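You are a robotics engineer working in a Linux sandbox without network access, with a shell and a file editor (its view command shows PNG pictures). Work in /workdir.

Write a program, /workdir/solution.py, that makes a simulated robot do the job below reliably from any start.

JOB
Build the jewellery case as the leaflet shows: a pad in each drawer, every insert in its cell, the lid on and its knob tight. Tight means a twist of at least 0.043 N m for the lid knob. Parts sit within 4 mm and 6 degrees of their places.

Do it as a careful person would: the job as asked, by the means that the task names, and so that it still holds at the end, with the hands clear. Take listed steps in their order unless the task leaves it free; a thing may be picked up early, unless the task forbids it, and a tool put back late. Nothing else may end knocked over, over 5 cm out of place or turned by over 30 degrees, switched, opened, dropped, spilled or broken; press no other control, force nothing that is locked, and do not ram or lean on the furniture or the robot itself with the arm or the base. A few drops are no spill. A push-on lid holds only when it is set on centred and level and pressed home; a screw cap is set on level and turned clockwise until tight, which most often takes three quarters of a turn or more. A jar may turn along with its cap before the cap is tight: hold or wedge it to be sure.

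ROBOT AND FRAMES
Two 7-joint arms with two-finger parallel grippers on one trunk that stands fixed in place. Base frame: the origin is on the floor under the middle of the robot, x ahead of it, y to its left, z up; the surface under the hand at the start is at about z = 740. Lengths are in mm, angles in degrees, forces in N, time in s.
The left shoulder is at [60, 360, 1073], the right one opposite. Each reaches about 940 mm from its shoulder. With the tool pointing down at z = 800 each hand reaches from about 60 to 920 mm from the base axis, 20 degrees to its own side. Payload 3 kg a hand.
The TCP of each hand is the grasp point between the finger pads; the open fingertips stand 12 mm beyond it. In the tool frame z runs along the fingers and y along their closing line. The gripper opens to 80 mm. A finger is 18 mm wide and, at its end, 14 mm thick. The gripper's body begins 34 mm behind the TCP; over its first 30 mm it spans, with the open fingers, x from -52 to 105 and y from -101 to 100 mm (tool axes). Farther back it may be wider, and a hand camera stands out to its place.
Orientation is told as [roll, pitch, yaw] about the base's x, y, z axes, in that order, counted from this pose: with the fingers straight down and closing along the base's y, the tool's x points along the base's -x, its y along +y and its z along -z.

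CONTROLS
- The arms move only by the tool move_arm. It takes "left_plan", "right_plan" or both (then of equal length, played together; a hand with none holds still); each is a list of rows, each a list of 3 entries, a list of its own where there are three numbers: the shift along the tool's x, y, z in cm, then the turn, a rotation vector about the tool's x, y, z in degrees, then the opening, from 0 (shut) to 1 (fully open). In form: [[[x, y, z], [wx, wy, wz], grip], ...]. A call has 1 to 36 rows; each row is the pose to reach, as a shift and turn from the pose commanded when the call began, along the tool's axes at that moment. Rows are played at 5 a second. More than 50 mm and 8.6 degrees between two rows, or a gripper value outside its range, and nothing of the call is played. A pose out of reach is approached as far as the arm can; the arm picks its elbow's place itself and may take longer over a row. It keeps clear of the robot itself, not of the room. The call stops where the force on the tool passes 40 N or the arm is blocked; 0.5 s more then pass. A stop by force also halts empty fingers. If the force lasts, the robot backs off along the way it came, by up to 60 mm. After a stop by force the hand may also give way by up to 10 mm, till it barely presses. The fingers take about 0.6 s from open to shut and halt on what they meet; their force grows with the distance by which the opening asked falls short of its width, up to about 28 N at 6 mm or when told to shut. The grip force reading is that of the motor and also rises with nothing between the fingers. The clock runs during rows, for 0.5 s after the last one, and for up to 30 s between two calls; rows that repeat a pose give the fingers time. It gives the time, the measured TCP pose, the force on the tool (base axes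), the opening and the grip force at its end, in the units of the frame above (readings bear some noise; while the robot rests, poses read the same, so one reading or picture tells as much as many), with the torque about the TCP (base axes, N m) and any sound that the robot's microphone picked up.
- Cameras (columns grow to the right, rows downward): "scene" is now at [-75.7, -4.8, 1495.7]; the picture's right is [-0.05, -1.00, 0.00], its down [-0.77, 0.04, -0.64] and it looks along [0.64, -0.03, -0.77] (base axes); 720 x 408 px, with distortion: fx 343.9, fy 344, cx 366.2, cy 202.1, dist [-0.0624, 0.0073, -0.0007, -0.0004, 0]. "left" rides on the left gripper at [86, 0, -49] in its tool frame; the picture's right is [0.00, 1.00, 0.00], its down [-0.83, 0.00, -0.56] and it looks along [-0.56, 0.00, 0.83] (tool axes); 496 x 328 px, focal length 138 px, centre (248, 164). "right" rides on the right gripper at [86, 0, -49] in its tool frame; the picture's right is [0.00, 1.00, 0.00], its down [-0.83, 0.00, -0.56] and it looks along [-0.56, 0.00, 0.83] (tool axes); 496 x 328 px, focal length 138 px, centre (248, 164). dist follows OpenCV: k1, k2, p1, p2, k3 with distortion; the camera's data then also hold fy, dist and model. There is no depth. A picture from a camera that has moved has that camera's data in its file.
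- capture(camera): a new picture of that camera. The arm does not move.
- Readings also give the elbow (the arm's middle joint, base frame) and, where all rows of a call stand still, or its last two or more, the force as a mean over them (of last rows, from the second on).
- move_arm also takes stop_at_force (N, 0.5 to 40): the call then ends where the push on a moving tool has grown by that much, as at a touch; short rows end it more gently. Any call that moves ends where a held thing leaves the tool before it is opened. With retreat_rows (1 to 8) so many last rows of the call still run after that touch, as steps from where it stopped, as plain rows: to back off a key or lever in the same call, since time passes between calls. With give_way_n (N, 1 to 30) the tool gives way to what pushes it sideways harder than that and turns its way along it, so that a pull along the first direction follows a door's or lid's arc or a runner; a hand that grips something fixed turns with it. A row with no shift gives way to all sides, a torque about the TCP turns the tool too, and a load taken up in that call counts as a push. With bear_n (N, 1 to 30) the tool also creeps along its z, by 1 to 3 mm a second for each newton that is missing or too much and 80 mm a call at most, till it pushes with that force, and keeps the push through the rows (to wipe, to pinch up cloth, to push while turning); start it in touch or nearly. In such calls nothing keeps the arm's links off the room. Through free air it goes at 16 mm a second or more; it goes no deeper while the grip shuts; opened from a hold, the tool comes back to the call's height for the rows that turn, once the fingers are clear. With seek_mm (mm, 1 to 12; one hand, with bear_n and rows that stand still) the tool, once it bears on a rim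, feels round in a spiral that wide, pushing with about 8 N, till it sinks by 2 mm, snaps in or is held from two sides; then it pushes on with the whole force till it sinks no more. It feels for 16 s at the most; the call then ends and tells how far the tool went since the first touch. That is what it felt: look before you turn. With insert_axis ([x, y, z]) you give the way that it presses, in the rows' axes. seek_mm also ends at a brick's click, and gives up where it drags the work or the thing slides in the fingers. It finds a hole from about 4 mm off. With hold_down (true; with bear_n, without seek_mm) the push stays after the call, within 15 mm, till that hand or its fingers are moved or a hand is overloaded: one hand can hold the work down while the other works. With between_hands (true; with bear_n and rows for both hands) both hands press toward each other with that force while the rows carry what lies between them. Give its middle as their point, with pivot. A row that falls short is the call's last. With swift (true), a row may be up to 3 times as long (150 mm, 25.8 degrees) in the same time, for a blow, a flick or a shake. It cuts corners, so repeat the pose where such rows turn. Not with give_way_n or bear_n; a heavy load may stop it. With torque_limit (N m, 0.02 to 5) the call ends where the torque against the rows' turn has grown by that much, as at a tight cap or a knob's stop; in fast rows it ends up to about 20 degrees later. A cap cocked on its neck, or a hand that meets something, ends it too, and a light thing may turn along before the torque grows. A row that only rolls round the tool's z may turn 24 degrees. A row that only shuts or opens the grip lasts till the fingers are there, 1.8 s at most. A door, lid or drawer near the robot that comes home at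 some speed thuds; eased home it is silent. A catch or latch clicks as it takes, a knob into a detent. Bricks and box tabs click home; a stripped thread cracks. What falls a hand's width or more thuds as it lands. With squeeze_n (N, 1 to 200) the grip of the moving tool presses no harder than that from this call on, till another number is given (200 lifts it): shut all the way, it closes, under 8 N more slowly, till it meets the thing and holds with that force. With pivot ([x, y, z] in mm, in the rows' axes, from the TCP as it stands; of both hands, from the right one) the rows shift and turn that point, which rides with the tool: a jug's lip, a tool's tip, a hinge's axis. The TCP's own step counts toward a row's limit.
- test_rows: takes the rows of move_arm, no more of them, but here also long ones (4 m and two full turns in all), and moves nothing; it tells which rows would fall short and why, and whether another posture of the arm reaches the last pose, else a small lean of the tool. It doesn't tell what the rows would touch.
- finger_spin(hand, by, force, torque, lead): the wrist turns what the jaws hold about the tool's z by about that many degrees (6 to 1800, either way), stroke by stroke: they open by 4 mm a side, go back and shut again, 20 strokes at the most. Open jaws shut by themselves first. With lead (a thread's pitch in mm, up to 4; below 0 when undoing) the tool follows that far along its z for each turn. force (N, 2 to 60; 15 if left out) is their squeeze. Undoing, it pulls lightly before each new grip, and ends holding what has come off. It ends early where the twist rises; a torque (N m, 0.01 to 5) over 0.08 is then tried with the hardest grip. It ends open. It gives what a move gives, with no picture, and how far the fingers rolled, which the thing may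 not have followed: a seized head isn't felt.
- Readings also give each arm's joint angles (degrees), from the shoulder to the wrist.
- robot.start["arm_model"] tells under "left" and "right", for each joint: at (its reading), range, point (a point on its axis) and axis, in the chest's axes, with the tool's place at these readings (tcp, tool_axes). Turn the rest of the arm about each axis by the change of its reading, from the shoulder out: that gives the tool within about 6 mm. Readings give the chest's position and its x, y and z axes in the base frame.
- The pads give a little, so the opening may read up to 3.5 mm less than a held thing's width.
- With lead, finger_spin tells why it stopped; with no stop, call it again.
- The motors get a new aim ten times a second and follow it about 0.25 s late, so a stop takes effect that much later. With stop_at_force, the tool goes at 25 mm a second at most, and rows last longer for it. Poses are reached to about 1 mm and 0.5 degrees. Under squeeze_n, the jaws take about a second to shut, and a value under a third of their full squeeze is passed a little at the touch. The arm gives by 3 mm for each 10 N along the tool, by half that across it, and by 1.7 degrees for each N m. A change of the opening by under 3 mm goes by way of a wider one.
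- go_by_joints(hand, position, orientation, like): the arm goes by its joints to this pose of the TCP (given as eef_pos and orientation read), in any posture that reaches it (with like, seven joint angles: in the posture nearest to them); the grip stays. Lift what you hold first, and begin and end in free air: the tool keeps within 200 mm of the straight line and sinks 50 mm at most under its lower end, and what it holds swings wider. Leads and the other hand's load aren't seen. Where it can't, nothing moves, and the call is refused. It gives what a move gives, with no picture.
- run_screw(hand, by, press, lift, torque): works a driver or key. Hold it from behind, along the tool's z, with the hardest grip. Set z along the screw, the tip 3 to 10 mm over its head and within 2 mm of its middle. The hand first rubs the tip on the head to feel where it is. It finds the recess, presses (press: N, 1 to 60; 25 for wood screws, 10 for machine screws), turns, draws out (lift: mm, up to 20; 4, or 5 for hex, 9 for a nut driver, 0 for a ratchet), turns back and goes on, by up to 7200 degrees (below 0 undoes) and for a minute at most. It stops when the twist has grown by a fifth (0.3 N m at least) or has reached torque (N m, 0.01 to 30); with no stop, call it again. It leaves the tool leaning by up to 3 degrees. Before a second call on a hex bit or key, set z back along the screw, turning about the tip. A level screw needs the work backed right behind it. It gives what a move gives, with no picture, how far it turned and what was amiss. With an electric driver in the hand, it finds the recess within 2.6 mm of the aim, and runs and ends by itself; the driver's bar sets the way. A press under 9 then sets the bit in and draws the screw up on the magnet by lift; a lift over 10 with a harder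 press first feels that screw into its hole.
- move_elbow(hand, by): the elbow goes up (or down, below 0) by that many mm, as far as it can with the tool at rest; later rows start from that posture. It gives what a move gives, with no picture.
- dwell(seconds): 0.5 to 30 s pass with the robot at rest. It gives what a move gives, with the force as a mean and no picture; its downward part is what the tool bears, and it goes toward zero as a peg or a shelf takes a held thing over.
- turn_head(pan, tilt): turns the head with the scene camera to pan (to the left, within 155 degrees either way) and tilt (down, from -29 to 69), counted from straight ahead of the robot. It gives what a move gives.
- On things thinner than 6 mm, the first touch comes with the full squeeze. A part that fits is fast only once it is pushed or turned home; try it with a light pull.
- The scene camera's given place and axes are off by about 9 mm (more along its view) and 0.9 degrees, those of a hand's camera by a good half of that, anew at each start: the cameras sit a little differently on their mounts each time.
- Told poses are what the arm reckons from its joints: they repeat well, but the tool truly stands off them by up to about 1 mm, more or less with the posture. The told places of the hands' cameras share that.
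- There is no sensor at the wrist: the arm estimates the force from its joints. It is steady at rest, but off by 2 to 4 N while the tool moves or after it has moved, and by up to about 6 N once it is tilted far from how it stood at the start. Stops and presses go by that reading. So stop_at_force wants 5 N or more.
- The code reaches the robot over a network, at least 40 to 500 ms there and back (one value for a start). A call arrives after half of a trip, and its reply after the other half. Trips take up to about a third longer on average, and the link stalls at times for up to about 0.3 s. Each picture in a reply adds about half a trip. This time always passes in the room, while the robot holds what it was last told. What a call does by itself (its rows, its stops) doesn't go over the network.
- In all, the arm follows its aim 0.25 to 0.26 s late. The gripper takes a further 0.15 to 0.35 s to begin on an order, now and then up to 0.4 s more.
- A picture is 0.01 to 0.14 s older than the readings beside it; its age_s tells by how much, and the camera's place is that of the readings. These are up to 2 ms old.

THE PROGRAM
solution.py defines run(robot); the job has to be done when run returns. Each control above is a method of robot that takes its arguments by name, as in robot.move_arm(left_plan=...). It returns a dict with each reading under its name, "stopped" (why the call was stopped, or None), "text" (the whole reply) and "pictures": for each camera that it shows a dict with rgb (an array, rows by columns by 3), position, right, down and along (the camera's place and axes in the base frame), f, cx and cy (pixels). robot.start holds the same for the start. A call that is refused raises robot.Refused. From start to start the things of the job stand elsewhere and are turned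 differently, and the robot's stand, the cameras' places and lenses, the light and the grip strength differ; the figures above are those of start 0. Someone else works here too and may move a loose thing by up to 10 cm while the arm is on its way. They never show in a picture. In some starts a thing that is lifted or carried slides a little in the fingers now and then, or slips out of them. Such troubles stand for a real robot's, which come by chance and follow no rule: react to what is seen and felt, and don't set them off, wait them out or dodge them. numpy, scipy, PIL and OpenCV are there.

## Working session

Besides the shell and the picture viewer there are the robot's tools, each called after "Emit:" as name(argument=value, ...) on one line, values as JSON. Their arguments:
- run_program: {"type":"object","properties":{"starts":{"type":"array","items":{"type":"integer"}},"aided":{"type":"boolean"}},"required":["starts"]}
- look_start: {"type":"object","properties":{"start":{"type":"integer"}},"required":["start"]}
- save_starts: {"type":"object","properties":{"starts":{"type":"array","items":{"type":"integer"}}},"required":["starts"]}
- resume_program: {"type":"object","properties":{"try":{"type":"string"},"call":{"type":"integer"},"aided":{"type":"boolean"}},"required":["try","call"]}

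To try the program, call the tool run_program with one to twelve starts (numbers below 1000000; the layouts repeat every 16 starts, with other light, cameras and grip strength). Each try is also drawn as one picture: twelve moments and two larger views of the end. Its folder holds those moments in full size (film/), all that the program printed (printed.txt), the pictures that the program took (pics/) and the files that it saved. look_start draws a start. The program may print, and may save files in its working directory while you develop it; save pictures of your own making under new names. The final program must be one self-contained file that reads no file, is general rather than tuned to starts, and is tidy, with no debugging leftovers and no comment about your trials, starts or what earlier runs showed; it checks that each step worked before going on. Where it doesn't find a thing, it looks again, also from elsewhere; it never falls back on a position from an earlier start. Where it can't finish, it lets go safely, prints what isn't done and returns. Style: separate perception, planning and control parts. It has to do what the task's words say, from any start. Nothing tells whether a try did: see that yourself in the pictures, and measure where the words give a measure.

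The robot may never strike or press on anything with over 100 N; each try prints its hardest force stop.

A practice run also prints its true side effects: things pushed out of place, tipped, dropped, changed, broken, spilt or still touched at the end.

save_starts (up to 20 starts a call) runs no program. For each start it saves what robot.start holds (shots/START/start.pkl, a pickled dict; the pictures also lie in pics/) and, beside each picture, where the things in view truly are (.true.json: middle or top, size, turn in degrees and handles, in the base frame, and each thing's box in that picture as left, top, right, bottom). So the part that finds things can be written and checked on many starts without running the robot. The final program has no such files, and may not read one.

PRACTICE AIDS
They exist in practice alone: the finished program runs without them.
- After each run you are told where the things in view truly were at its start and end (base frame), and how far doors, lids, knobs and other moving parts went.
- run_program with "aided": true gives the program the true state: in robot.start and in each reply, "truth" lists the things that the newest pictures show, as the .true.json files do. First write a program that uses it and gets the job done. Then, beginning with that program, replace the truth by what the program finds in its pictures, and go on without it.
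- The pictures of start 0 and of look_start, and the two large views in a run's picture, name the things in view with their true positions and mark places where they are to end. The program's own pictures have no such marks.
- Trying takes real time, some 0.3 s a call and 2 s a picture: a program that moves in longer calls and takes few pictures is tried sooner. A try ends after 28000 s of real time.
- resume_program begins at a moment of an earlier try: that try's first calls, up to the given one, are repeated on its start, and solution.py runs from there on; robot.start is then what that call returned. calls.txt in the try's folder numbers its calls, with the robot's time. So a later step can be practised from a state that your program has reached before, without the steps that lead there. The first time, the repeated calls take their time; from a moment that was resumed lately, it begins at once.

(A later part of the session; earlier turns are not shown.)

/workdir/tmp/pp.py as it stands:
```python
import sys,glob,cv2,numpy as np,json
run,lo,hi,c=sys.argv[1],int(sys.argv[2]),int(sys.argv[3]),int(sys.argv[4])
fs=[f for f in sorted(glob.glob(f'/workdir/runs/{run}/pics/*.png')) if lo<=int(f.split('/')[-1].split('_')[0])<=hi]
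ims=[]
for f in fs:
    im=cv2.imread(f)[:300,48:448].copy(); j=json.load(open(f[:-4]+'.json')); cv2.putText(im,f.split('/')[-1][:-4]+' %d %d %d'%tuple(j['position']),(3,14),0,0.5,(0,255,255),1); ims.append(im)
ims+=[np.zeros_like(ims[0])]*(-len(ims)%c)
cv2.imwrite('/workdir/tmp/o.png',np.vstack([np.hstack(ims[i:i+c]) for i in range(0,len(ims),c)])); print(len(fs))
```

```bash
cd /workdir; sed -n 38,100p runs/040_start11/log.txt | cut -c1-260; echo; grep -n "FORCED\|feel\|seek\|short\|WEDGED\|LIMIT\|excess" runs/040_start7/log.txt | cut -c1-220 | head -60; ls runs/040_start11 | head -80
```

```text
[55 155] JOINTS left (9,17,0,133,0,29,0)
[55 155] measure rack 0.89 [-0.28  0.12 -0.    0.   -0.    0.01] v15
[55 155] measure short divider 0.89 [ 0.17  0.24  0.   -0.03  0.    0.07] v15
[57 159] feel [  0.43   0.15 -21.7 ] [  0.7   0.1 -21.9] [0.  1.5 1.8] False
[58 161] grip short divider 1.80 2.40 28.30
[60 168] JOINTS left (26,35,20,105,-17,42,-33)
[60 168] TRUE short divider tool-axes [-1.    0.38 -0.13] yaw -0.00 tilt 0
[60 168] measure case 0.91 [-0.15  0.22 -0.   -0.    0.   -0.12] v16
[61 171] arrive [0.32 0.28 0.17]
[62 173] arrive [0.34 0.22 0.1 ]
[62 173] FORCED -2.83 31.00
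[63 176] feel [ -0.    -0.   -43.98] [  0.2   0.3 -24.1] [-0.2  0.6 -0.5] True
[64 176] JOINTS left (27,38,19,104,-18,39,-31)
[64 176] TRUE short divider tool-axes [-0.76  0.43 -4.35] yaw -0.50 tilt 10
[65 194] seek [ 513.7 -101.3  818.3] [2.6 0.3 5.3] (left joints allow a turn about the tool's z of: [200.0, -190.0],the left tool went since the first touch: [-0.3, -2.1, -1.1])
[67 195] JOINTS left (27,38,19,104,-18,39,-31)
[67 195] TRUE short divider tool-axes [-1.09  0.34 -4.66] yaw -0.20 tilt 10
[67 195] short 15.74
[69 198] JOINTS left (27,36,19,104,-17,41,-31)
[69 198] TRUE short divider tool-axes [-0.83  0.83 -4.54] yaw 0.40 tilt 10
[69 198] standing case 0.06 [-3.09 -4.   -0.   -0.    0.    0.13] v19
[70 202] feel [ -0.4    0.3  -39.94] [  0.4   0.2 -18.2] [-0.3  0.5 -0.2] True
[70 202] WEDGED True
[74 208] feel [  0.     0.   -38.81] [  0.   -0.1 -14.2] [0.6 1.  1. ] True
[75 210] feel [  0.     0.   -24.61] [0.4 0.  0. ] [1.  1.3 1.5] True
[75 210] excess short divider 21.61
[76 211] CHECKPOINT
[79 217] JOINTS left (45,24,5,104,-3,51,76)
[81 222] JOINTS left (30,35,23,90,-16,57,-33)
[83 225] JOINTS left (20,23,24,109,-12,50,-40)
[85 230] JOINTS left (15,43,39,85,-29,62,-145)
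[85 230] follow 0.97 [-1.27 -3.66 -0.   -0.    0.   -0.53]
[85 230] fallen 43.99 0.96 ([ 513.19 -123.41  812.93],9.63)
[87 239] JOINTS left (10,37,41,101,-30,53,-141)
[89 244] JOINTS left (34,40,20,86,-15,55,-32)
[91 246] JOINTS left (29,33,20,99,-14,50,-35)
[93 252] JOINTS left (45,31,0,99,0,49,69)
[93 252] fallen 69.31 0.94 ([ 513.28 -122.01  813.06],170.05)
[93 252] options 379 (0.70,0.70,0.70)
[93 252] turn over short divider left [ 0.    0.   -3.66] lean 0.99 9.90 tilt 9.95 0.00 0.00 [655. 200.]
[95 263] arrive [0.42 0.94 0.08]
[96 264] arrive [0.29 0.52 1.08]
[97 268] feel [ -0.57  -0.02 -33.21] [ -0.5   0.1 -32.3] [0.4 1.4 0.5] False
[98 269] grip short divider 2.30 2.40 27.40
[100 275] STOPPED stopped in row 19 (left hand): the force on the tool passed its limit at 40 N (the readings are from after the stop); the commanded pose is now the measured one
[100 275] LIMIT move_arm (left_plan) stopped in row 19 (left hand): the force on the tool passed its limit at 40 N (the readings are from after the stop); the commanded pose is now the measured one ((2.60,1.20,0.20),(0.10,-0.10,-2.90)) ((17.00,35.30,15.60,108.
[100 275] travel failed (176.72,5.74) (17.00,35.30,15.60,108.90,-20.00,40.20,-43.90) (left joints allow a turn about the tool's z of: [180.0, -210.0],stops so far: 1, the hardest at 40 N,stopped in row 19 (left hand): the force on the tool passed its limit at 
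[100 275] SETBACK the left arm didn't get there
[100 275] CHECKPOINT
[101 278] STOPPED stopped in row 13 (left hand): the force on the tool passed its limit at 43 N (the readings are from after the stop); the commanded pose is now the measured one
[101 278] LIMIT move_arm (left_plan) stopped in row 13 (left hand): the force on the tool passed its limit at 43 N (the readings are from after the stop); the commanded pose is now the measured one ((0.00,2.80,4.20),(1.70,0.70,-3.80)) ((3.20,31.60,19.90,118.40
[101 278] travel failed (35.49,6.41) (3.20,31.60,19.90,118.40,-35.60,31.00,-93.20) (left joints allow a turn about the tool's z of: [130.0, -270.0],stops so far: 2, the hardest at 43 N,stopped in row 13 (left hand): the force on the tool passed its limit at 43
[101 278] SETBACK the left arm didn't get there
[101 278] CHECKPOINT
[102 281] STOPPED stopped in row 9 (left hand): the force on the tool passed its limit at 43 N (the readings are from after the stop); the commanded pose is now the measured one
[102 281] LIMIT move_arm (left_plan) stopped in row 9 (left hand): the force on the tool passed its limit at 43 N (the readings are from after the stop); the commanded pose is now the measured one ((-0.80,1.70,4.90),(1.20,0.30,-1.30)) ((9.00,32.40,15.00,114.60
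[102 281] travel failed (35.14,144.70) (9.00,32.40,15.00,114.60,-30.20,36.00,-68.10) (left joints allow a turn about the tool's z of: [160.0, -240.0],stops so far: 3, the hardest at 43 N,stopped in row 9 (left hand): the force on the tool passed its limit at 4
[102 281] SETBACK the left arm didn't get there
[102 281] CHECKPOINT
[103 283] STOPPED stopped in row 9 (left hand): the force on the tool passed its limit at 46 N (the readings are from after the stop); the commanded pose is now the measured one
[103 283] LIMIT move_arm (left_plan) stopped in row 9 (left hand): the force on the tool passed its limit at 46 N (the readings are from after the stop); the commanded pose is now the measured one ((-0.80,0.50,6.40),(0.50,0.20,-0.40)) ((3.20,33.50,19.20,115.10
[103 283] travel failed (33.19,35.89) (3.20,33.50,19.20,115.10,-36.40,31.70,-94.20) (left joints allow a turn about the tool's z of: [130.0, -270.0],stops so far: 4, the hardest at 46 N,stopped in row 9 (left hand): the force on the tool passed its limit at 46
[103 283] EXC ~~~~~~~~~~~~~~~~~~~~~~~~~^^^^^^^^^

14:[27 91] feel [ -0.27  -0.03 -29.6 ] [ -0.5   0.1 -29.9] [ 1.7 -0.6 -1.1] False
16:[30 99] feel [  0.4    0.33 -12.9 ] [  0.8   0.7 -12.4] [ 0.6 -1.  -0.7] False
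24:[39 121] feel [ -0.2    0.19 -21.2 ] [ -0.5   0.1 -20.8] [1.  0.1 1. ] False
33:[48 145] feel [ -0.    -0.   -44.39] [  0.6  -0.3 -41.3] [0.  0.6 6.1] False
34:[48 145] short 0.09
35:[52 155] feel [  0.     0.   -39.09] [  0.7   0.2 -35.8] [ 0.8 -1.1  1.5] True
36:[52 155] excess long divider 0.29
38:[53 156] fill a short divider (0.00,left,[709.88 382.46 745.  ])
43:[58 169] measure short divider 1.00 [ 0.    0.26  0.   -0.03 -0.    0.16] v15
44:[60 173] feel [  0.29   0.57 -21.8 ] [  0.2   0.4 -21.5] [ 1.7 -0.1  0.7] False
45:[61 175] grip short divider 1.80 2.40 34.00
47:[64 185] TRUE short divider tool-axes [ 0.26 -0.09 -0.2 ] yaw -0.50 tilt 0
59:[74 206] FORCED 2.67 31.00
60:[75 210] feel [ -0.    -0.   -43.75] [ -0.2  -0.3 -40.8] [0.1 2.1 6.2] False
61:[75 210] short -0.01
62:[79 220] feel [  0.     0.   -38.59] [  0.5  -0.4 -35.1] [1.3 0.  0.9] True
63:[79 220] excess short divider 0.49
65:[80 221] fill a short divider (0.00,left,[724.22 354.09 745.  ])
70:[85 232] measure short divider 1.00 [-0.    0.4   0.   -0.05 -0.    0.39] v18
71:[87 236] feel [  0.09  -0.71 -22.1 ] [  0.3  -0.2 -22.4] [-0.2  0.4 -0.1] False
72:[88 238] grip short divider 1.80 2.40 34.00
74:[91 247] TRUE short divider tool-axes [ 0.05 -0.38 -0.36] yaw 0.30 tilt 0
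81:[96 258] FORCED -2.69 31.00
82:[97 263] feel [ -0.    -0.   -43.29] [ -0.7   0.1 -40.1] [2.7 0.7 2.2] True
83:[97 263] short 0.19
84:[101 272] feel [  0.     0.   -38.49] [  0.2  -0.4 -35.2] [0.8 0.1 0.9] True
85:[101 272] excess short divider 0.29
calls.txt
film
film.png
log.txt
look000.pkl
look001.pkl
look002.pkl
look003.pkl
look004.pkl
look005.pkl
look006.pkl
look007.pkl
look008.pkl
look009.pkl
look010.after
look010.pkl
look011.after
look011.pkl
look012.after
look012.pkl
look013.after
look013.pkl
look014.after
look014.pkl
look015.after
look015.pkl
look016.after
look016.pkl
look017.pkl
look018.pkl
look019.after
look019.pkl
look020.pkl
look021.pkl
look022.pkl
look023.pkl
look024.pkl
look025.pkl
look026.pkl
look027.pkl
pics
printed.txt
solution.py
state100.pkl
state101.pkl
state102.pkl
state33.pkl
state51.pkl
state76.pkl
```

```bash
cd /workdir; cat src/50_arm.py; cat src/60_build.py
```

```text
# ========================================================================================= control


class Setback(Exception):
    """A step didn't work, and the job goes on from how things are."""


class Stuck(Exception):
    """The job can't go on."""


class Arm:
    """One arm with its gripper and its camera."""

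    def __init__(self, robot, name, bench):
        self.robot, self.name, self.bench = robot, name, bench
        self.reach = Reach(robot.start, name)
        self.tool = Thing(hand_shape(FULL_OPENING), np.eye(4))
        self.read(robot.start)
        self.aim, self.grip = self.pose, min(self.opening, FULL_OPENING)
        self.camera = Camera(robot.start["pictures"][name], self.pose)
        self.load, self.grasp, self.held_opening, self.load_in_doubt = None, None, 0.0, False
        self.parked = False

    def read(self, reply):
        angles = Rotation.from_euler("xyz", reply[self.name + "_orientation"], degrees=True)
        self.pose = self.tool.pose = make_pose(reply[self.name + "_eef_pos"], angles.as_matrix()) @ TOOL_DOWN
        self.opening, self.joints = reply[self.name + "_opening"], reply[self.name + "_joint angles"]
        self.reply = reply

    def send(self, poses, **options):
        """One call with a row for each pose. True if the last one was reached without a stop."""
        steps = [to_vector(inverse(self.aim) @ pose) for pose in poses]
        rows = [[(step[:3] / 10).tolist(), step[3:].tolist(), self.grip / FULL_OPENING] for step in steps]
        self.read(self.robot.move_arm(**{self.name + "_plan": rows}, **options))
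        distance, angle = gap(poses[-1], self.pose)
        reached = not self.reply["stopped"] and distance < 6 and angle < 3
        self.aim = poses[-1] if reached and "bear_n" not in options else self.pose
        return reached

    def play(self, poses, grip=None, **options):
        """Plays rows through the poses. True if the last one was reached without a stop."""
        self.grip = self.grip if grip is None else float(np.clip(grip, 0, FULL_OPENING))
        reached = True
        while poses and reached:
            count = next((k + 1 for k, pose in enumerate(poses[:36]) if gap(self.aim, pose)[1] > 130), 36)
            reached, poses = self.send(poses[:count], **options), poses[count:]
        if self.load is not None:
            self.check_load()
        return reached

    def true_up(self):
        """Forgets the drift between the aim and the tool that builds up on a long way."""
        self.aim = make_pose(self.pose[:3, 3], self.aim[:3, :3])

    def check_load(self):
        if "left the tool" in (self.reply["stopped"] or ""):
            self.send([self.aim] * 8)
        if self.opening < max(self.held_opening / 2, self.held_opening - 12):
            note("DROPPED", self.load, self.load.position, self.opening)
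            self.bench.lost, self.load = self.load, None
            self.bench.lost.ride(None)
            raise Setback(f"the {self.bench.lost.shape.name} slipped out of the fingers")

    @property
    def wound_up(self):
        """Whether the elbow has swung far round from the top."""
        return abs(self.joints[2]) > 60 and abs(self.joints[1]) > 10

    def unwind(self, *goals):
        """Goes by the joints, with the elbow at the top, to the first of the goals that it can. The tool swings on the way."""
        for goal in goals:
            angles = Rotation.from_matrix((goal @ TOOL_DOWN)[:3, :3]).as_euler("xyz", degrees=True)
            with contextlib.suppress(self.robot.Refused):
                self.read(self.robot.go_by_joints(hand=self.name, position=goal[:3, 3].tolist(), orientation=angles.tolist(),
                                                  like=self.reach.posture(goal)))
                break
        else:
            note("refused")
            self.read(self.robot.move_elbow(hand=self.name, by=200))
        self.aim = self.pose
        note("unwound", self.name, self.joints)

    def go(self, *goals, grip=None, step=45.0, rest=0, **options):
        """Straight legs through the goals, with so many still rows at the end."""
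        poses = [self.aim]
        for goal in goals:
            poses += self.reach.leg(poses[-1], goal, step)
        return self.play(poses[1:] + [poses[-1]] * rest, grip, **options)

    def arrive(self, goal, run_up, points, tries=5):
        """Comes to the goal by way of the run-up, and again with a corrected aim while the joints'
        friction leaves the points (in the tool frame) off to the side."""
        aim, direction = goal, run_up / np.linalg.norm(run_up)
        for _ in range(tries):
            if not self.go(make_pose(run_up) @ aim, aim, step=10, rest=3):
                return False
            error = apply(self.pose, points) - apply(goal, points)
            note("arrive", np.abs(error).max(axis=0))
            if np.abs(error - np.outer(error @ direction, direction)).max() < 0.35:
                break
            aim = aim @ between(np.eye(4), inverse(self.pose) @ goal, 0.8)
        return True

    def feel(self, move, force=7.0, step=3.0):
        """Shifts the tool, stopping at a touch. Returns by how much it fell short."""
        start, length = self.aim, np.linalg.norm(move)
        before, count = self.pose[:3, 3], int(np.ceil(length / step))
        self.play([make_pose(move * k / count) @ start for k in range(1, count + 1)], stop_at_force=force)
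        note("feel", move, self.pose[:3, 3] - before, self.force, bool(self.reply["stopped"]))
        return length - (self.pose[:3, 3] - before) @ move / length

    def feel_to(self, goal, force=8.0, step=5.0):
        """The same, to the position of a pose."""
        return self.feel((goal - self.pose)[:3, 3], force, step)

    def press(self, force):
        """Pushes straight down till the push has grown by that force, and eases off again."""
        start = self.pose
        self.feel(-0.4 * force * UP, force, 1.5)
        self.go(start)

    def seek(self):
        """Bears lightly on a rim and feels round for the way in."""
        down = self.aim[:3, :3].T @ -UP
        self.play([self.aim] * 8, bear_n=8, insert_axis=down.tolist(), seek_mm=2.5)
        note("seek", self.pose[:3, 3], self.force, _told(self.reply))
        if not self.reply["stopped"]:
            self.go(raised(self.aim, 3))
            self.aim = self.pose

    def spin(self, degrees, torque):
        """Turns what is between the fingers clockwise and lets go of it. True if the twist rose to the torque."""
        self.read(self.robot.finger_spin(hand=self.name, by=degrees, force=15, torque=torque, lead=THREAD_PITCH))
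        self.aim, self.grip = self.pose, self.opening
        note("spin", self.pose[:3, 3], self.reply["stopped"], _told(self.reply))
        return "twist" in self.reply["text"]

    def set_grip(self, opening, squeeze=200):
        """Opens or shuts the fingers; again if a stop has halted them."""
        for _ in range(3):
            self.play([self.aim], opening, squeeze_n=squeeze)
            if not self.reply["stopped"]:
                break

    def take(self, thing, grasp):
        """Shuts the fingers on a thing. False, with the fingers open again, if they don't find its width."""
        self.set_grip(0, PINCH if thing.shape in DIVIDERS and grasp.width > 10 else SQUEEZE.get(thing.shape, 200))
        if thing.shape is PILLOW:
            self.play([self.aim] * 6)
        note("grip", thing, self.opening, grasp.width, self.reply[self.name + "_gripper_force"])
        least = grasp.width / 2 if thing.shape is PILLOW else max(grasp.width - 4, 0.4)
        if not least < self.opening < grasp.width + 2:
            self.set_grip(max(grasp.opening, self.opening + 5))
            return False
        offset = to_vector(inverse(grasp.on(thing)) @ self.pose) * (1, 0, 1, 0, 1, 0)
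        thing.host, thing.seat = self.tool, inverse(grasp.pose @ from_vector(offset))
        self.load, self.grasp, self.held_opening, self.load_in_doubt = thing, grasp, self.opening, False
        return True

    def let_go(self, host, seat, play=7.0):
        """Opens the fingers by so much and leaves the load at its seat in the host, or on the table."""
        self.load.host, self.load.seat, self.load = host, seat, None
        self.set_grip(self.grasp.width + play)

    def look(self):
        picture = self.robot.capture(camera=self.name)["pictures"][self.name]
        return View(picture, self.camera, self.pose, self.opening, self.bench)


SURVEY = [(600, 200, 960, 70, -10), (620, 130, 1020, 0, 15), (620, 400, 1020, 0, 15), (600, 250, 960, -90, 0), (600, 230, 960, -180, 10)]
SURVEY_OFFSETS = [(0, 0, 0), (-40, 50, 0), (-20, -30, 40)]
PARKING = (600, 620, 990)
BACKS = {PILLOW: (80, 50, 25, 0), DRAWER: (30, 0)}


class Handler:
    """Moves the arms over the table, looks for things and shifts them."""

    def __init__(self, robot):
        self.bench = Bench()
        self.arms = [Arm(robot, name, self.bench) for name in ("left", "right")]
        self.planner = Planner(self.bench, self.arms)
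        self.knocks, self.obstacle = 0, None

    # ------------------------------------------------------------------------------------- moving

    def move(self, arm, goal, grip=None, rest=0):
        """Takes the tool to the goal over everything on the table."""
        for _ in range(2):
            if arm.load is not None:
                reached = arm.play(self.planner.carriage(arm, goal) + [goal] * rest)
            else:
                reached = arm.go(*(self.planner.flight(arm, goal) if self.bench.ground else [goal]), grip=grip, rest=rest)
            if reached:
                return arm.true_up()
            note("travel failed", gap(goal, arm.pose), arm.joints, _told(arm.reply))
            if "force" in (arm.reply["stopped"] or ""):
                self.knocks += 1
                if self.knocks > 3:
                    raise Stuck(f"the {arm.name} arm runs into something that isn't seen")
                break
            if "out of reach" in arm.reply["text"]:
                arm.go(raised(arm.aim, max(0.0, TABLE_Z + 220 - arm.aim[2, 3])))
                arm.unwind(*(arm.reach.easy_pose(arm.aim, spot) for spot in ((600, 150, 990), (600, 360, 1050), PARKING)))
        arm.reach.missed.append(goal)
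        raise Setback(f"the {arm.name} arm didn't get there")

    def park(self, arm):
        """Takes an arm out of the other one's way, and its elbow up."""
        if not arm.parked:
            self.move(arm, arm.reach.easy_pose(arm.aim, PARKING))
            arm.parked = True
            if arm.wound_up:
                note("wound", arm.joints)
                arm.unwind(arm.aim)

    def travel(self, arm, goal, grip=None, rest=0):
        for other in self.arms:
            if other is not arm:
                self.park(other)
        arm.parked = False
        self.move(arm, goal, grip, rest)

    # ------------------------------------------------------------------------------------ looking

    def overview(self, offset):
        """Views of the whole table by both hands, from the usual places shifted by the offset."""
        views = []
        for arm, (*spot, yaw, pitch) in itertools.product(self.arms, SURVEY):
            self.travel(arm, tool_pose(np.add(spot, offset) * (1, arm.reach.side, 1), arm.reach.side * yaw, pitch), FULL_OPENING, rest=3)
            views.append(arm.look())
        return views

    def survey(self):
        """Finds all the parts, and which way the case faces. While some are missing, it looks again from elsewhere."""
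        for arm in self.arms:
            self.park(arm)
        for offset in SURVEY_OFFSETS:
            views = self.overview(offset)
            missing = self.bench.take_stock(views)
            if not missing:
                break
        else:
            raise Stuck("these can't be found: " + ", ".join(shape.name for shape in missing))
        case = self.bench.all(CASE)[0]
        for side in (1, -1):
            if not face_case(case, views):
                views += self.side_view(case, side)
        face_case(case, views)

    def side_view(self, case, side):
        """A slanting view of one of the case's long sides, if an arm can get one."""
        space, points = Space(self.bench), hand_points(FULL_OPENING)
        for distance, yaw, arm in itertools.product((90, 50), (0, 45, -45), self.arms):
            tool = case.pose @ tool_pose((0, side * (55 + distance), 130), yaw - side * 90)
            if arm.reach.cost(tool) < np.inf and space.clearance(apply(tool, points)) > 15:
                self.travel(arm, tool, rest=3)
                return [arm.look()]
        return []

    def look_down(self, arm, tool, top, grip=None, backs=None):
        if arm.wound_up and arm.load is None:
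            self.park(arm)
        self.travel(arm, self.planner.lookout(arm, tool, top, backs or (50, 25, 0)), grip, rest=3)
        return arm.look()

    def locate(self, arm, thing, view):
        """Measures a thing on the table anew. If it isn't there, it searches round about and returns False."""
        if self.bench.measure_standing(thing, view):
            self.bench.keep_track(view, thing)
            return True
        views, vantages = [view], self.planner.vantages(arm, thing.position, 250, TABLE_Z + 130)
        while not self.bench.search(thing, views):
            if not vantages:
                self.bench.lost = thing
                raise Setback(f"the {thing.shape.name} no longer stands where it did")
            self.travel(arm, vantages.pop(0), rest=3)
            views.append(arm.look())
        return False

    def look_round(self, spot, height, top):
        """Views of a spot from several sides, by the arm that can get most of them."""
        arm, poses = max(((arm, self.planner.vantages(arm, spot, height, top)) for arm in self.arms),
                         key=lambda pair: len(pair[1]) - pair[0].parked / 2)
        views = []
        for pose in poses:
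            self.travel(arm, pose, 60, rest=3)
            views.append(arm.look())
        return views

    def find_obstacle(self):
        """Looks round the spot where something was in the way, for things that have been moved there."""
        spot, self.obstacle = self.obstacle, None
        for view in self.look_round(spot, 250, TABLE_Z + 130):
            self.bench.keep_track(view, self.bench.lost)

    def find_lost(self, places):
        """Finds the lost thing, however it lies: first from high up, in wider and wider circles, then from close by.

        It may have got into one of its places, or have pushed the case along."""
        bench, thing = self.bench, self.bench.lost
        thing.ride(None)
        last = np.r_[thing.centre[:2], TABLE_Z]
        for arm in self.arms:
            if not arm.parked:
                arm.go(raised(arm.aim, np.clip(TABLE_Z + 170 - arm.aim[2, 3], 0, 60)))
        for spot in [last] + [last + apply(turn(z=angle), (reach, 0, 0)) for reach in (200, 420) for angle in range(0, 360, 60)]:
            views = self.look_round(spot, 250, TABLE_Z + 130) if bench.ground.room_at(spot) > 0 or spot is last else []
            if views:
                bench.follow_case(views)
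            if views and bench.search_fallen(thing, views, spot, 160, places):
                top = apply(thing.pose, thing.shape.vertices)[:, 2].max()
                views = self.look_round(thing.centre, 90 + thing.shape.radius, top) + views
                if bench.search_fallen(thing, views[:5], thing.centre, 30, places):
                    return
        raise Stuck(f"the {thing.shape.name} is nowhere to be seen")

    # ----------------------------------------------------------------------------------- handling

    def pick(self, plan):
        """Picks the thing up. False if it turns out to stand otherwise than planned for."""
        arm, thing, grasp = plan.arm, plan.thing, plan.grasp
        expected, top = thing.pose, thing.position[2] + thing.shape.height
        view = self.look_down(arm, grasp.on(thing), top, max(grasp.opening, 40), BACKS.get(thing.shape))
        if thing.host is not None:
            self.bench.measure(thing.host, view, ON_TABLE)
            self.bench.measure(thing, view, (2, 1, 0, 0.5, 0, 1))
        elif not self.locate(arm, thing, view):
            self.bench.doubt(thing)
            return False
        if not close(expected, thing.pose, 6, 8) or thing.shape is PILLOW and self.bench.lengthwise[thing] < 1.2:
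            return False
        goal = grasp.on(thing)
        above = raised(goal, thing.shape.height - grasp.tips + 6)
        self.bench.misses[thing, grasp] += 1
        self.travel(arm, above, grasp.opening, rest=1)
        if arm.feel_to(goal) < 2.5 and arm.take(thing, grasp):
            self.bench.misses.clear()
            self.bench.doubts[thing] = 0
            return True
        note("pick failed")
        arm.go(above)
        self.bench.doubt(thing)
        return False

    def stand(self, plan, rest=None):
        """Stands the held thing on the table, or sets it on the edge from which it tips to rest.

        A thing with a rest may be held otherwise than is thought; if it touches early it is let go all the same.
        One that touches early at two spots running has slid down in the fingers, and nothing is in its way."""
        arm, thing, goal = plan.arm, plan.thing, plan.goal @ inverse(plan.thing.seat)
        self.travel(arm, raised(goal, 12 if rest is None else 25), rest=1)
        short = arm.feel_to(raised(goal, -0.3), 7, 3)
        early = short > 9
        if short > 5 and self.obstacle is not None:
            self.obstacle = None
            self.bench.blocked.pop()
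        elif early:
            self.bench.blocked.append(Thing(thing.shape, plan.goal))
        if early and rest is None:
            self.obstacle = plan.goal[:3, 3]
            arm.go(raised(arm.aim, 12))
            raise Setback(f"something is in the {thing.shape.name}'s way")
        clear = self.overhang(arm.aim, thing)
        arm.let_go(None, plan.goal if rest is None else rest, 9)
        arm.go(make_pose((clear + 12) * way_up(arm.aim)) @ arm.aim)
        if early or thing.shape in DIVIDERS or not stands_on_table(thing):
            self.bench.lost = thing

    @staticmethod
    def overhang(tool, thing):
        """How far the tool has to come up for its fingertips to clear a thing."""
        tips = apply(tool, [(x, 0, TIP) for x in (-9, 9)]) @ way_up(tool)
        return (apply(thing.pose, thing.shape.vertices) @ way_up(tool)).max() - tips.min()

    def carry_out(self, plan):
        """Moves a thing from one spot on the table to another. True if it was stood there."""
        if plan.grasp in SHOVES[plan.thing.shape]:
            self.shove(plan)
            return False
        picked = self.pick(plan)
        if picked:
            self.stand(plan)
        return picked

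    def set_down(self, arm, reserved):
        """Lays a thing that is still held after a setback on a free spot near by."""
        thing, arm.load_in_doubt = arm.load, True
        way = self.planner.set_down(Plan(0, arm, thing, arm.grasp, None), self.planner.resting_spots(thing, reserved))
        if way is None:
            raise Stuck(f"there is no room to set the {thing.shape.name} down")
        self.stand(*way)

    def pick_fallen(self, plan):
        """Picks up a thing that doesn't stand on the table. False if the fingers don't find it."""
        arm, thing, grasp = plan.arm, plan.thing, plan.grasp
        goal = grasp.on(thing)
        up, clear, to_table = way_up(goal), self.overhang(goal, thing) + 8, 4 * lies_flat(thing)
        above = make_pose(clear * up) @ goal
        self.travel(arm, make_pose(8 * up) @ above, grasp.opening)
        arm.arrive(above, 8 * up, PAD_POINTS, 2)
        short = arm.feel(((goal - arm.pose)[:3, 3] @ up - to_table) * up, 7, 3) - to_table
        if short < 3 and arm.take(thing, grasp):
            arm.go(make_pose(12 * up) @ arm.aim, step=6)
            return True
        note("pick failed", short)
        arm.go(above)
        return False

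    def turn_over(self, plan, rest):
        """Lays a fallen thing on a free spot, upright or a quarter turn nearer to it."""
        note("turn over", plan.thing, plan.arm.name, plan.grasp.spot, "lean", 180 - tilt_of(plan.grasp.on(plan.thing)), 180 - tilt_of(plan.goal @ plan.grasp.pose), "tilt", tilt_of(plan.thing.pose), tilt_of(plan.goal), tilt_of(rest), rest[:2, 3])
        if self.pick_fallen(plan):
            self.stand(plan, rest)

    def hand_over(self, give, take):
        """Passes a flat divider from the hand that pinches it to the one that holds it upright. False if it isn't passed."""
        giver, taker, divider = give.arm, take.arm, give.thing

        def drawn_back(arm, tool):
            return shift(y=130 * arm.reach.side) @ tool @ shift(z=-50)

        if not self.pick_fallen(give):
            return False
        self.travel(giver, give.goal @ inverse(divider.seat), rest=3)
        taker.parked = False
        self.move(taker, drawn_back(taker, take.grasp.on(divider)), 24)
        taker.go(take.grasp.on(divider) @ shift(z=-30), step=20, rest=3)
        giver.play([giver.aim])
        self.bench.measure(divider, taker.look(), (4, 1.5, 0.5, 0.5, 0.5, 4), about=make_pose(give.grasp.pose[:3, 3]))
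        goal = take.grasp.on(divider)
        taker.arrive(goal @ shift(z=-22), -8 * goal[:3, 2], PAD_POINTS, 3)
        passed = taker.feel_to(goal) < 3 and taker.take(divider, take.grasp)
        if passed:
            giver.load = None
            giver.set_grip(give.grasp.opening)
        leaver = giver if passed else taker
        leaver.go(leaver.aim @ shift(z=-25), drawn_back(leaver, leaver.aim), step=20)
        return passed

    def shove(self, plan):
        """Pushes a thing over the table with the fingertips."""
        arm, thing = plan.arm, plan.thing
        start, drop = thing.pose, thing.shape.height - plan.grasp.tips + 8
        note("shove", thing, start[:2, 3], plan.goal[:2, 3])
        self.locate(arm, thing, self.look_down(arm, plan.grasp.on(thing), TABLE_Z + thing.shape.height, 60))
        if not close(start, thing.pose, 6, 8):
            return
        self.travel(arm, raised(plan.grasp.on(thing), drop), plan.grasp.width, rest=2)
        if arm.feel_to(plan.grasp.on(thing)) < 2.5:
            move = plan.goal[:3, 3] - start[:3, 3]
            made = 1 - (arm.feel(move, 10, 5) + 5) / np.linalg.norm(move)
            thing.pose = make_pose(max(made, 0) * move) @ thing.pose
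            arm.go(make_pose(-4 * move / np.linalg.norm(move)) @ arm.aim)
        arm.go(raised(arm.aim, drop))
        self.locate(arm, thing, self.look_down(arm, plan.grasp.on(thing), TABLE_Z + thing.shape.height, 60))
```

```bash
cd /workdir; cat tmp/rw.py; ls runs/040_start11/pics; python tmp/pp.py 040_start11 16 20 2; cat runs/040_start11/printed.txt | tail -30
```

```text
exec(open('/workdir/dev/lib.py').read())
ims=[]
for a in sys.argv[2:]:
    run,n=a.split(':'); v,th=look(run,int(n)); im=raw(v,2)[:560,96:896].copy(); cv2.putText(im,a,(5,25),0,0.8,(0,255,255),2); ims.append(im)
c=int(sys.argv[1]); w=min(800,1920//c); sheet(ims,'/workdir/tmp/o.png',c,w,int(w*.7))
000_left.json
000_left.png
000_right.json
000_right.png
000_scene.json
000_scene.png
005_left.json
005_left.png
008_left.json
008_left.png
010_left.json
010_left.png
013_left.json
013_left.png
015_left.json
015_left.png
019_right.json
019_right.png
022_right.json
022_right.png
024_right.json
024_right.png
027_right.json
027_right.png
029_right.json
029_right.png
032_right.json
032_right.png
046_left.json
046_left.png
049_left.json
049_left.png
057_left.json
057_left.png
068_left.json
068_left.png
071_left.json
071_left.png
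077_left.json
077_left.png
081_left.json
081_left.png
085_left.json
085_left.png
087_left.json
087_left.png
099_left.json
099_left.png
101_left.json
101_left.png
103_left.json
103_left.png
106_left.json
106_left.png
108_left.json
108_left.png
111_left.json
111_left.png
113_left.json
113_left.png
115_left.json
115_left.png
1
<run_path>.Stuck: the left arm runs into something that isn't seen
```

```bash
cd /workdir; cat src/20_models.py; cat src/38_bench.py
```

```text
# ========================================================================================== models

TABLE_Z = 740.0
TIP = 12.0              # the fingertips stand this far beyond the TCP
FULL_OPENING = 80.0


class Shape:
    """A kind of part: its solids, its main colour, the turns about z that leave it the same and the solids by which it is measured."""

    def __init__(self, name, solids, colour=None, symmetry=(0, 180), outlined=None):
        self.name, self.solids, self.colour, self.symmetry, self.outlined = name, solids, colour, symmetry, outlined or solids
        self.vertices = np.concatenate([solid.vertices for solid in solids])
        self.size = np.ptp(self.vertices, axis=0)
        self.height, self.middle = self.size[2], np.array([0, 0, self.size[2] / 2])
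        self.radius = np.linalg.norm(self.vertices[:, :2], axis=1).max()


class Thing:
    """A shape at a pose. A thing with a host (a drawer, the case, a hand) rides with it."""

    def __init__(self, shape, pose, host=None):
        self.shape, self.host, self.seat = shape, host, pose

    @property
    def pose(self):
        return self.seat if self.host is None else self.host.pose @ self.seat

    @pose.setter
    def pose(self, pose):
        self.seat = pose if self.host is None else inverse(self.host.pose) @ pose

    @property
    def position(self):
        return self.pose[:3, 3]

    @property
    def centre(self):
        return apply(self.pose, self.shape.middle)

    @property
    def carried(self):
        return self.host is not None and (self.host.shape.name == "hand" or self.host.carried)

    def ride(self, host):
        pose = self.pose
        self.host = host
        self.pose = pose

    def rides(self, other):
        return self.host is not None and (self.host is other or self.host.rides(other))


CASE_SIZE = np.array([167.8, 109.8, 68.6])
TRAY_FLOOR, SLOT_X, SLOT_WIDTH = 38.6, 26.5, 4.0
BAY_FLOOR, BAY_PITCH = 3.0, 55.0
DRAWER_SIZE, DRAWER_FLOOR = np.array([50.4, 105.8, 28.8]), 2.0
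LID_TOP, STUD_TOP, LID_SEAT = 12.6, 21.5, 59.0
KNOB_HOME, THREAD_PITCH, THREAD_LENGTH = 13.0, 0.8, 3.1


def case_shape():
    length, width, height = CASE_SIZE
    x, y, lining = length / 2 - 3, width / 2 - 3, (TRAY_FLOOR, height - 0.9)
    solids = frame((length, width), (2 * x, 2 * y), (0, height), "red") + [box(2 * x, 2 * y, (0, TRAY_FLOOR), "cream")]
    near, far = SLOT_X - SLOT_WIDTH / 2, SLOT_X + SLOT_WIDTH / 2
    for side in (-1, 1):
        for piece in ((-x, -far), (-near, near), (far, x)):
            solids.append(box(piece, sorted((side * y, side * (y - 3))), lining, "cream"))
        for piece in ((3 - y, -SLOT_WIDTH / 2), (SLOT_WIDTH / 2, y - 3)):
            solids.append(box(sorted((side * x, side * (x - 3))), piece, lining, "cream"))
    return Shape("case", solids, "red", (0,))


def drawer_shape():
    width, length, height = DRAWER_SIZE
    inner = (width - 3.5, length - 3.5)
    solids = frame((width, length), inner, (0, height), "red") + [box(*inner, (0, DRAWER_FLOOR), "grey")]
    solids += frame(inner, (inner[0] - 0.4, inner[1] - 0.4), (DRAWER_FLOOR, 16), "grey")
    for profile in ([(3, 0), (3, 6.8)], [(5.9, 6.8), (5.9, 10.7)]):
        handle = turned_body(profile, "wood", 16).vertices
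        solids.append(Solid(apply(shift(0, -length / 2, 14.7) @ turn(x=90), handle), "wood"))
    return Shape("drawer", solids, "red", (0,))


def lid_shape():
    solids = frame((174, 117), (153.4, 96.4), (LID_TOP - 3, LID_TOP), "red")
    solids += frame((174, 117), (169, 112), (0, LID_TOP - 3), "red")
    solids += [turned_body([(7.6, 12.4), (7.6, 13.0)], "wood"),
               turned_body([(2.5, 13.0), (2.5, STUD_TOP - 2), (0.7, STUD_TOP)], "wood", 12)]
    return Shape("lid", solids, "red")


def closed_case_shape():
    lid = [Solid(solid.vertices + LID_SEAT * UP, solid.colour) for solid in lid_shape().solids]
    return Shape("closed case", case_shape().solids + lid, "red", (0,), lid)


def knob_shape():
    solids = [turned_body([(6.9, 0), (6.9, 10.9)], "wood"),
              turned_body([(10.6, 10.9), (11.6, 11.9), (11.6, 21.9), (10.6, 22.9)], "wood")]
    return Shape("knob", solids, "wood", (0, 90, 180, 270))


def roll_shape():
    arc = [(7.25 * np.cos(a), 12.2 + 4.5 * np.sin(a)) for a in np.linspace(0, np.pi, 9)]
    section = [(-7.25, 0), (7.25, 0)] + arc
    return Shape("ring roll", [Solid([(x, y, z) for x in span(48.1) for y, z in section], "dark")], "dark")


def pillow_shape():
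    size, radius = np.array([48.6, 46.3, 25.8]), 7.3
    angles = np.linspace(0, np.pi / 2, 4)
    corner = np.array([(np.cos(e) * np.cos(a), np.cos(e) * np.sin(a), np.sin(e)) for e in angles for a in angles])
    vertices = np.concatenate([(size / 2 - radius + radius * corner) * signs
                               for signs in itertools.product((-1, 1), repeat=3)])
    return Shape("watch pillow", [Solid(np.unique(vertices.round(4), axis=0) + (0, 0, size[2] / 2), "pillow")], "pillow")


def hand_shape(opening):
    """The fingers and the gripper's body, a little larger than they are, in the tool frame."""
    outline = [(11, -2, 15), (11, 16, 15), (13, -2, -10), (13, 20, -10), (14, -2, -40), (14, 30, -40)]
    fingers = [Solid([(sign * x, side * (opening / 2 + y), z) for sign in (-1, 1) for x, y, z in outline], "hand")
               for side in (-1, 1)]
    return Shape("hand", fingers + [box((-52, 24), 210, (-100, -31), "hand")])


CASE, DRAWER, LID, KNOB = case_shape(), drawer_shape(), lid_shape(), knob_shape()
ROLL, PILLOW, CLOSED_CASE = roll_shape(), pillow_shape(), closed_case_shape()
CASES = (CASE, CLOSED_CASE)
PAD = Shape("drawer pad", [box(45.0, 100.4, (0, 15.7), "dark")], "dark")
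STUD_PAD = Shape("stud pad", [box(47.9, 45.7, (0, 15.8), "blue")], "blue")
LONG_DIVIDER = Shape("long divider", [box(160.0, 2.4, (0, 28), "wood")], "wood")
SHORT_DIVIDER = Shape("short divider", [box(102.3, 2.4, (0, 28), "wood")], "wood")
DIVIDERS = (LONG_DIVIDER, SHORT_DIVIDER)
RACK = Shape("rack", [box(84.4, 94.7, (0, 15), "wood")], "wood", (0,))
RACK_SEATS = [(LONG_DIVIDER, shift(0, 32, 5)), (SHORT_DIVIDER, shift(0, 0, 5)), (SHORT_DIVIDER, shift(0, -32, 5))]
FULL_RACK = Shape("full rack", RACK.solids + [Solid(apply(seat, shape.vertices), "wood") for shape, seat in RACK_SEATS],
                  "wood", (0,))


STOCK = [CASE, FULL_RACK, LID, KNOB] + [DRAWER, PAD, ROLL] * 3 + [STUD_PAD, PILLOW] * 2
LANDMARKS = [CASE, FULL_RACK, LID] + [DRAWER, PAD] * 3 + [STUD_PAD] * 2
LEAST_SUPPORT = collections.defaultdict(lambda: 0.42, {PILLOW: 0.3, ROLL: 0.55})


class Bench:
    """What is known of the table and of the things on it."""

    def __init__(self, things=(), ground=None):
        self.things, self.ground, self.lost = list(things), ground, None
        self.lengthwise = collections.Counter()     # for each pillow, the evidence that its x is the longer side
        self.misses = collections.Counter()         # for a thing and a grasp, how often the fingers came back empty
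        self.doubts = collections.Counter()         # for a thing, how often it wasn't where it was taken to be
        self.blocked = collections.deque(maxlen=3)  # where things that were being set down met something unseen

    def without(self, things):
        return Bench([thing for thing in self.things if not any(thing is out or thing.rides(out) for out in things)], self.ground)

    def take_stock(self, views):
        """Calibrates the cameras and finds all the parts. Returns the shapes that are missing."""
        landmarks = find(LANDMARKS, views, WHOLE_TABLE, least=0.04)
        if len(landmarks) < 3:
            return STOCK
        calibrate([thing for thing in landmarks if thing.shape not in (CASE, FULL_RACK)], views, (6, 4, 2.5))
        self.ground = Ground(views, find(LANDMARKS, views, WHOLE_TABLE))
        self.things = find(STOCK, views, WHOLE_TABLE, self.ground.room > 8)
        calibrate([thing for thing in self.things if thing.shape is not PILLOW], views, (2.5, 1.5))
        missing = list(STOCK)
        for thing in self.things:
            missing.remove(thing.shape)
        for rack in self.all(FULL_RACK):
            rack.shape = RACK
            self.things += [Thing(shape, seat, rack) for shape, seat in RACK_SEATS]
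        return missing

    def all(self, shape):
        return [thing for thing in self.things if thing.shape is shape]

    def loose(self):
        return [thing for thing in self.things if thing.host is None and thing.shape is not RACK]

    def near(self, thing, margin=60):
        return [other for other in self.things if other is not thing and np.linalg.norm(
            other.position[:2] - thing.position[:2]) < other.shape.radius + thing.shape.radius + margin]

    def measure(self, thing, view, freedom, reaches=(5, 3, 2, 1.5), about=np.eye(4)):
        """Corrects a thing's pose from a close view. False, and no change, if the view doesn't show it there."""
        before = thing.pose
        share = fit_pose(thing, [view], np.array(freedom, float), self.near(thing), reaches, about)
        note("measure", thing, share, to_vector(inverse(before @ about) @ thing.pose @ about), view)
        if share < LEAST_SUPPORT[thing.shape]:
            thing.pose = before
        return share >= LEAST_SUPPORT[thing.shape]

    def measure_standing(self, thing, view):
        """The same for a thing that stands on the table."""
        before = thing.pose
        share = fit_standing(thing, [view], self.near(thing), (6, 3, 2, 1.5))
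        note("standing", thing, share, to_vector(inverse(before) @ thing.pose), view)
        if share < LEAST_SUPPORT[thing.shape]:
            thing.pose = before
            return False
        if thing.shape is DRAWER:
            face_drawer(thing, [view])
        if thing.shape is PILLOW:
            thing.pose = thing.pose @ turn(z=90 * round((yaw_of(before) - yaw_of(thing.pose)) / 90))
            self.lengthwise[thing] += np.clip(centre_pillow(thing, view), -3, 3)
            note("lengthwise", self.lengthwise[thing])
            if self.lengthwise[thing] < 0:
                thing.pose, self.lengthwise[thing] = thing.pose @ turn(z=90), -self.lengthwise[thing]
        return True

    def measure_held(self, thing, view):
        """The same for a wide thing in the fingers, which may have slid down or swung between them."""
        seat, corners = thing.seat, thing.shape.vertices
        freedom = (0.05, 0.02, 6, 0.02, 5, 10 if thing.shape is LID else 0.02)
        self.measure(thing, view, freedom, (7, 4, 2.5, 1.5), inverse(seat) @ shift(z=TIP / 2))
        if np.abs(apply(thing.seat, corners) - apply(seat, corners)).max() < 1.5 and thing.shape is not LID:
            thing.seat = seat

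    def patch_round(self, thing, spot, radius):
        """The part of the table that a thing can cover if its middle is within the radius of a spot."""
        radius += thing.shape.radius
        grid = Grid(np.maximum(spot[:2] - radius, WHOLE_TABLE.low), np.minimum(spot[:2] + radius, WHOLE_TABLE.high))
        return Patch(grid, self.without([thing]).things, self.ground)

    def stand_at(self, thing, pose, views):
        """Notes that a thing stands on the table, facing about as before unless the views tell otherwise."""
        thing.host, thing.pose = None, standing(*apply(pose, thing.shape.middle)[:2], TABLE_Z, yaw_of(facing(pose, thing.pose)))
        self.lengthwise[thing] = 0
        if thing.shape is DRAWER:
            face_drawer(thing, views)

    def close_case(self, lid):
        """Notes that the lid is on its case. From now on the two count as one thing."""
        lid.host.shape = CLOSED_CASE
        self.things.remove(lid)

    def doubt(self, thing):
        """Notes that a thing wasn't where it was taken to be. Every second time it counts as lost."""
        self.doubts[thing] += 1
        if self.doubts[thing] % 2 == 0:
            self.lost = thing

    def search(self, thing, views):
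        """Looks for a thing that isn't where it was. True if it is found standing on the table; a divider won't be."""
        found = [] if thing.shape in DIVIDERS else self.patch_round(thing, thing.position, 160).find(thing.shape, views, 0.15)
        note("search", thing, [t.position for t in found])
        if found:
            self.stand_at(thing, found[0].pose, views)
        return bool(found)

    def search_fallen(self, thing, views, spot, radius, places=()):
        """Looks round a spot for a thing that may lie any way up, a divider also in its slots. True if it is found."""
        guesses = [thing.pose] + [place.host.pose @ place.seat for place in places if place.shape in DIVIDERS]
        guesses += [rack.pose @ seat for rack in self.all(RACK) for shape, seat in RACK_SEATS if shape is thing.shape
                    and not any(other.host is rack and close(other.seat, seat, 8, 360) for other in self.things)]
        patch = self.patch_round(thing, spot, radius)
        if thing.shape is PILLOW:
            pose = PillowSearch(views, patch).result(0.19 if radius > 100 else 0.29)
        else:
            pose = Search(thing.shape, views, patch).result(guesses)
        if pose is not None and stands_on_table(Thing(thing.shape, pose)):
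            self.stand_at(thing, pose, views)
        elif pose is not None:
            thing.pose = facing(pose, thing.pose) if thing.shape in CASES else pose
        return pose is not None

    def follow_case(self, views):
        """Measures the case anew if the views show the spot where it stood, and searches for it if it isn't there."""
        for case in (thing for thing in self.loose() if thing.shape in CASES and thing is not self.lost):
            before, shown = case.pose, best_views(case, views, 3)
            if shown and np.linalg.norm(shown[0].pose[:2, 3] - case.position[:2]) < 250:
                share = fit_standing(case, shown, self.near(case), (6, 3, 2, 1.5))
                note("follow", share, to_vector(inverse(before) @ case.pose))
                if share < LEAST_SUPPORT[case.shape] or close(before, case.pose, 3, 2):
                    case.pose = before
                if share < LEAST_SUPPORT[case.shape]:
                    self.search(case, views)

    def keep_track(self, view, apart_from):
        """Follows the loose things in a view that have been moved since they were last seen."""
        for thing in self.loose():
            if thing is not apart_from and np.linalg.norm(thing.position[:2] - view.tool[:2, 3]) < 200:
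                edges = Edges(view, thing, self.near(thing, 120)).search(3)
                if len(edges.points) > 12 and support([edges], 2.0) < 0.2:
                    self.search(thing, [view])
```

```bash
cd /workdir; python - <<'E'
import cv2, numpy as np
ims=[]
for n in ("077","081","085","087"):
    im=cv2.imread(f"runs/040_start11/pics/{n}_left.png"); im=cv2.resize(im,None,fx=2,fy=2,interpolation=cv2.INTER_CUBIC)[:600,96:896].copy(); cv2.putText(im,n,(5,25),0,0.8,(0,255,255),2); ims.append(im)
cv2.imwrite("tmp/o.png",np.vstack([np.hstack(ims[:2]),np.hstack(ims[2:])]))
E
sed -n 60,90p runs/040_start11/calls.txt | cut -c1-200
```

```text
60 168.6 s capture
61 170.6 s move_arm
62 172.7 s move_arm
63 176.1 s move_arm
64 176.6 s capture
65 194.0 s move_arm
66 195.0 s move_arm
67 195.2 s capture
68 197.8 s move_arm
69 198.0 s capture
70 201.6 s move_arm
71 203.3 s move_arm
72 204.2 s move_arm
73 205.9 s move_arm
74 208.2 s move_arm
75 209.8 s move_arm
76 210.8 s move_arm
77 212.2 s move_arm
78 216.9 s move_arm
79 217.1 s capture
80 222.2 s move_arm
81 222.4 s capture
82 224.9 s move_arm
83 225.2 s capture
84 230.2 s move_arm
85 230.5 s capture
86 238.6 s move_arm
87 238.9 s capture
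88 244.0 s move_arm
89 244.2 s capture
90 246.3 s move_arm
```

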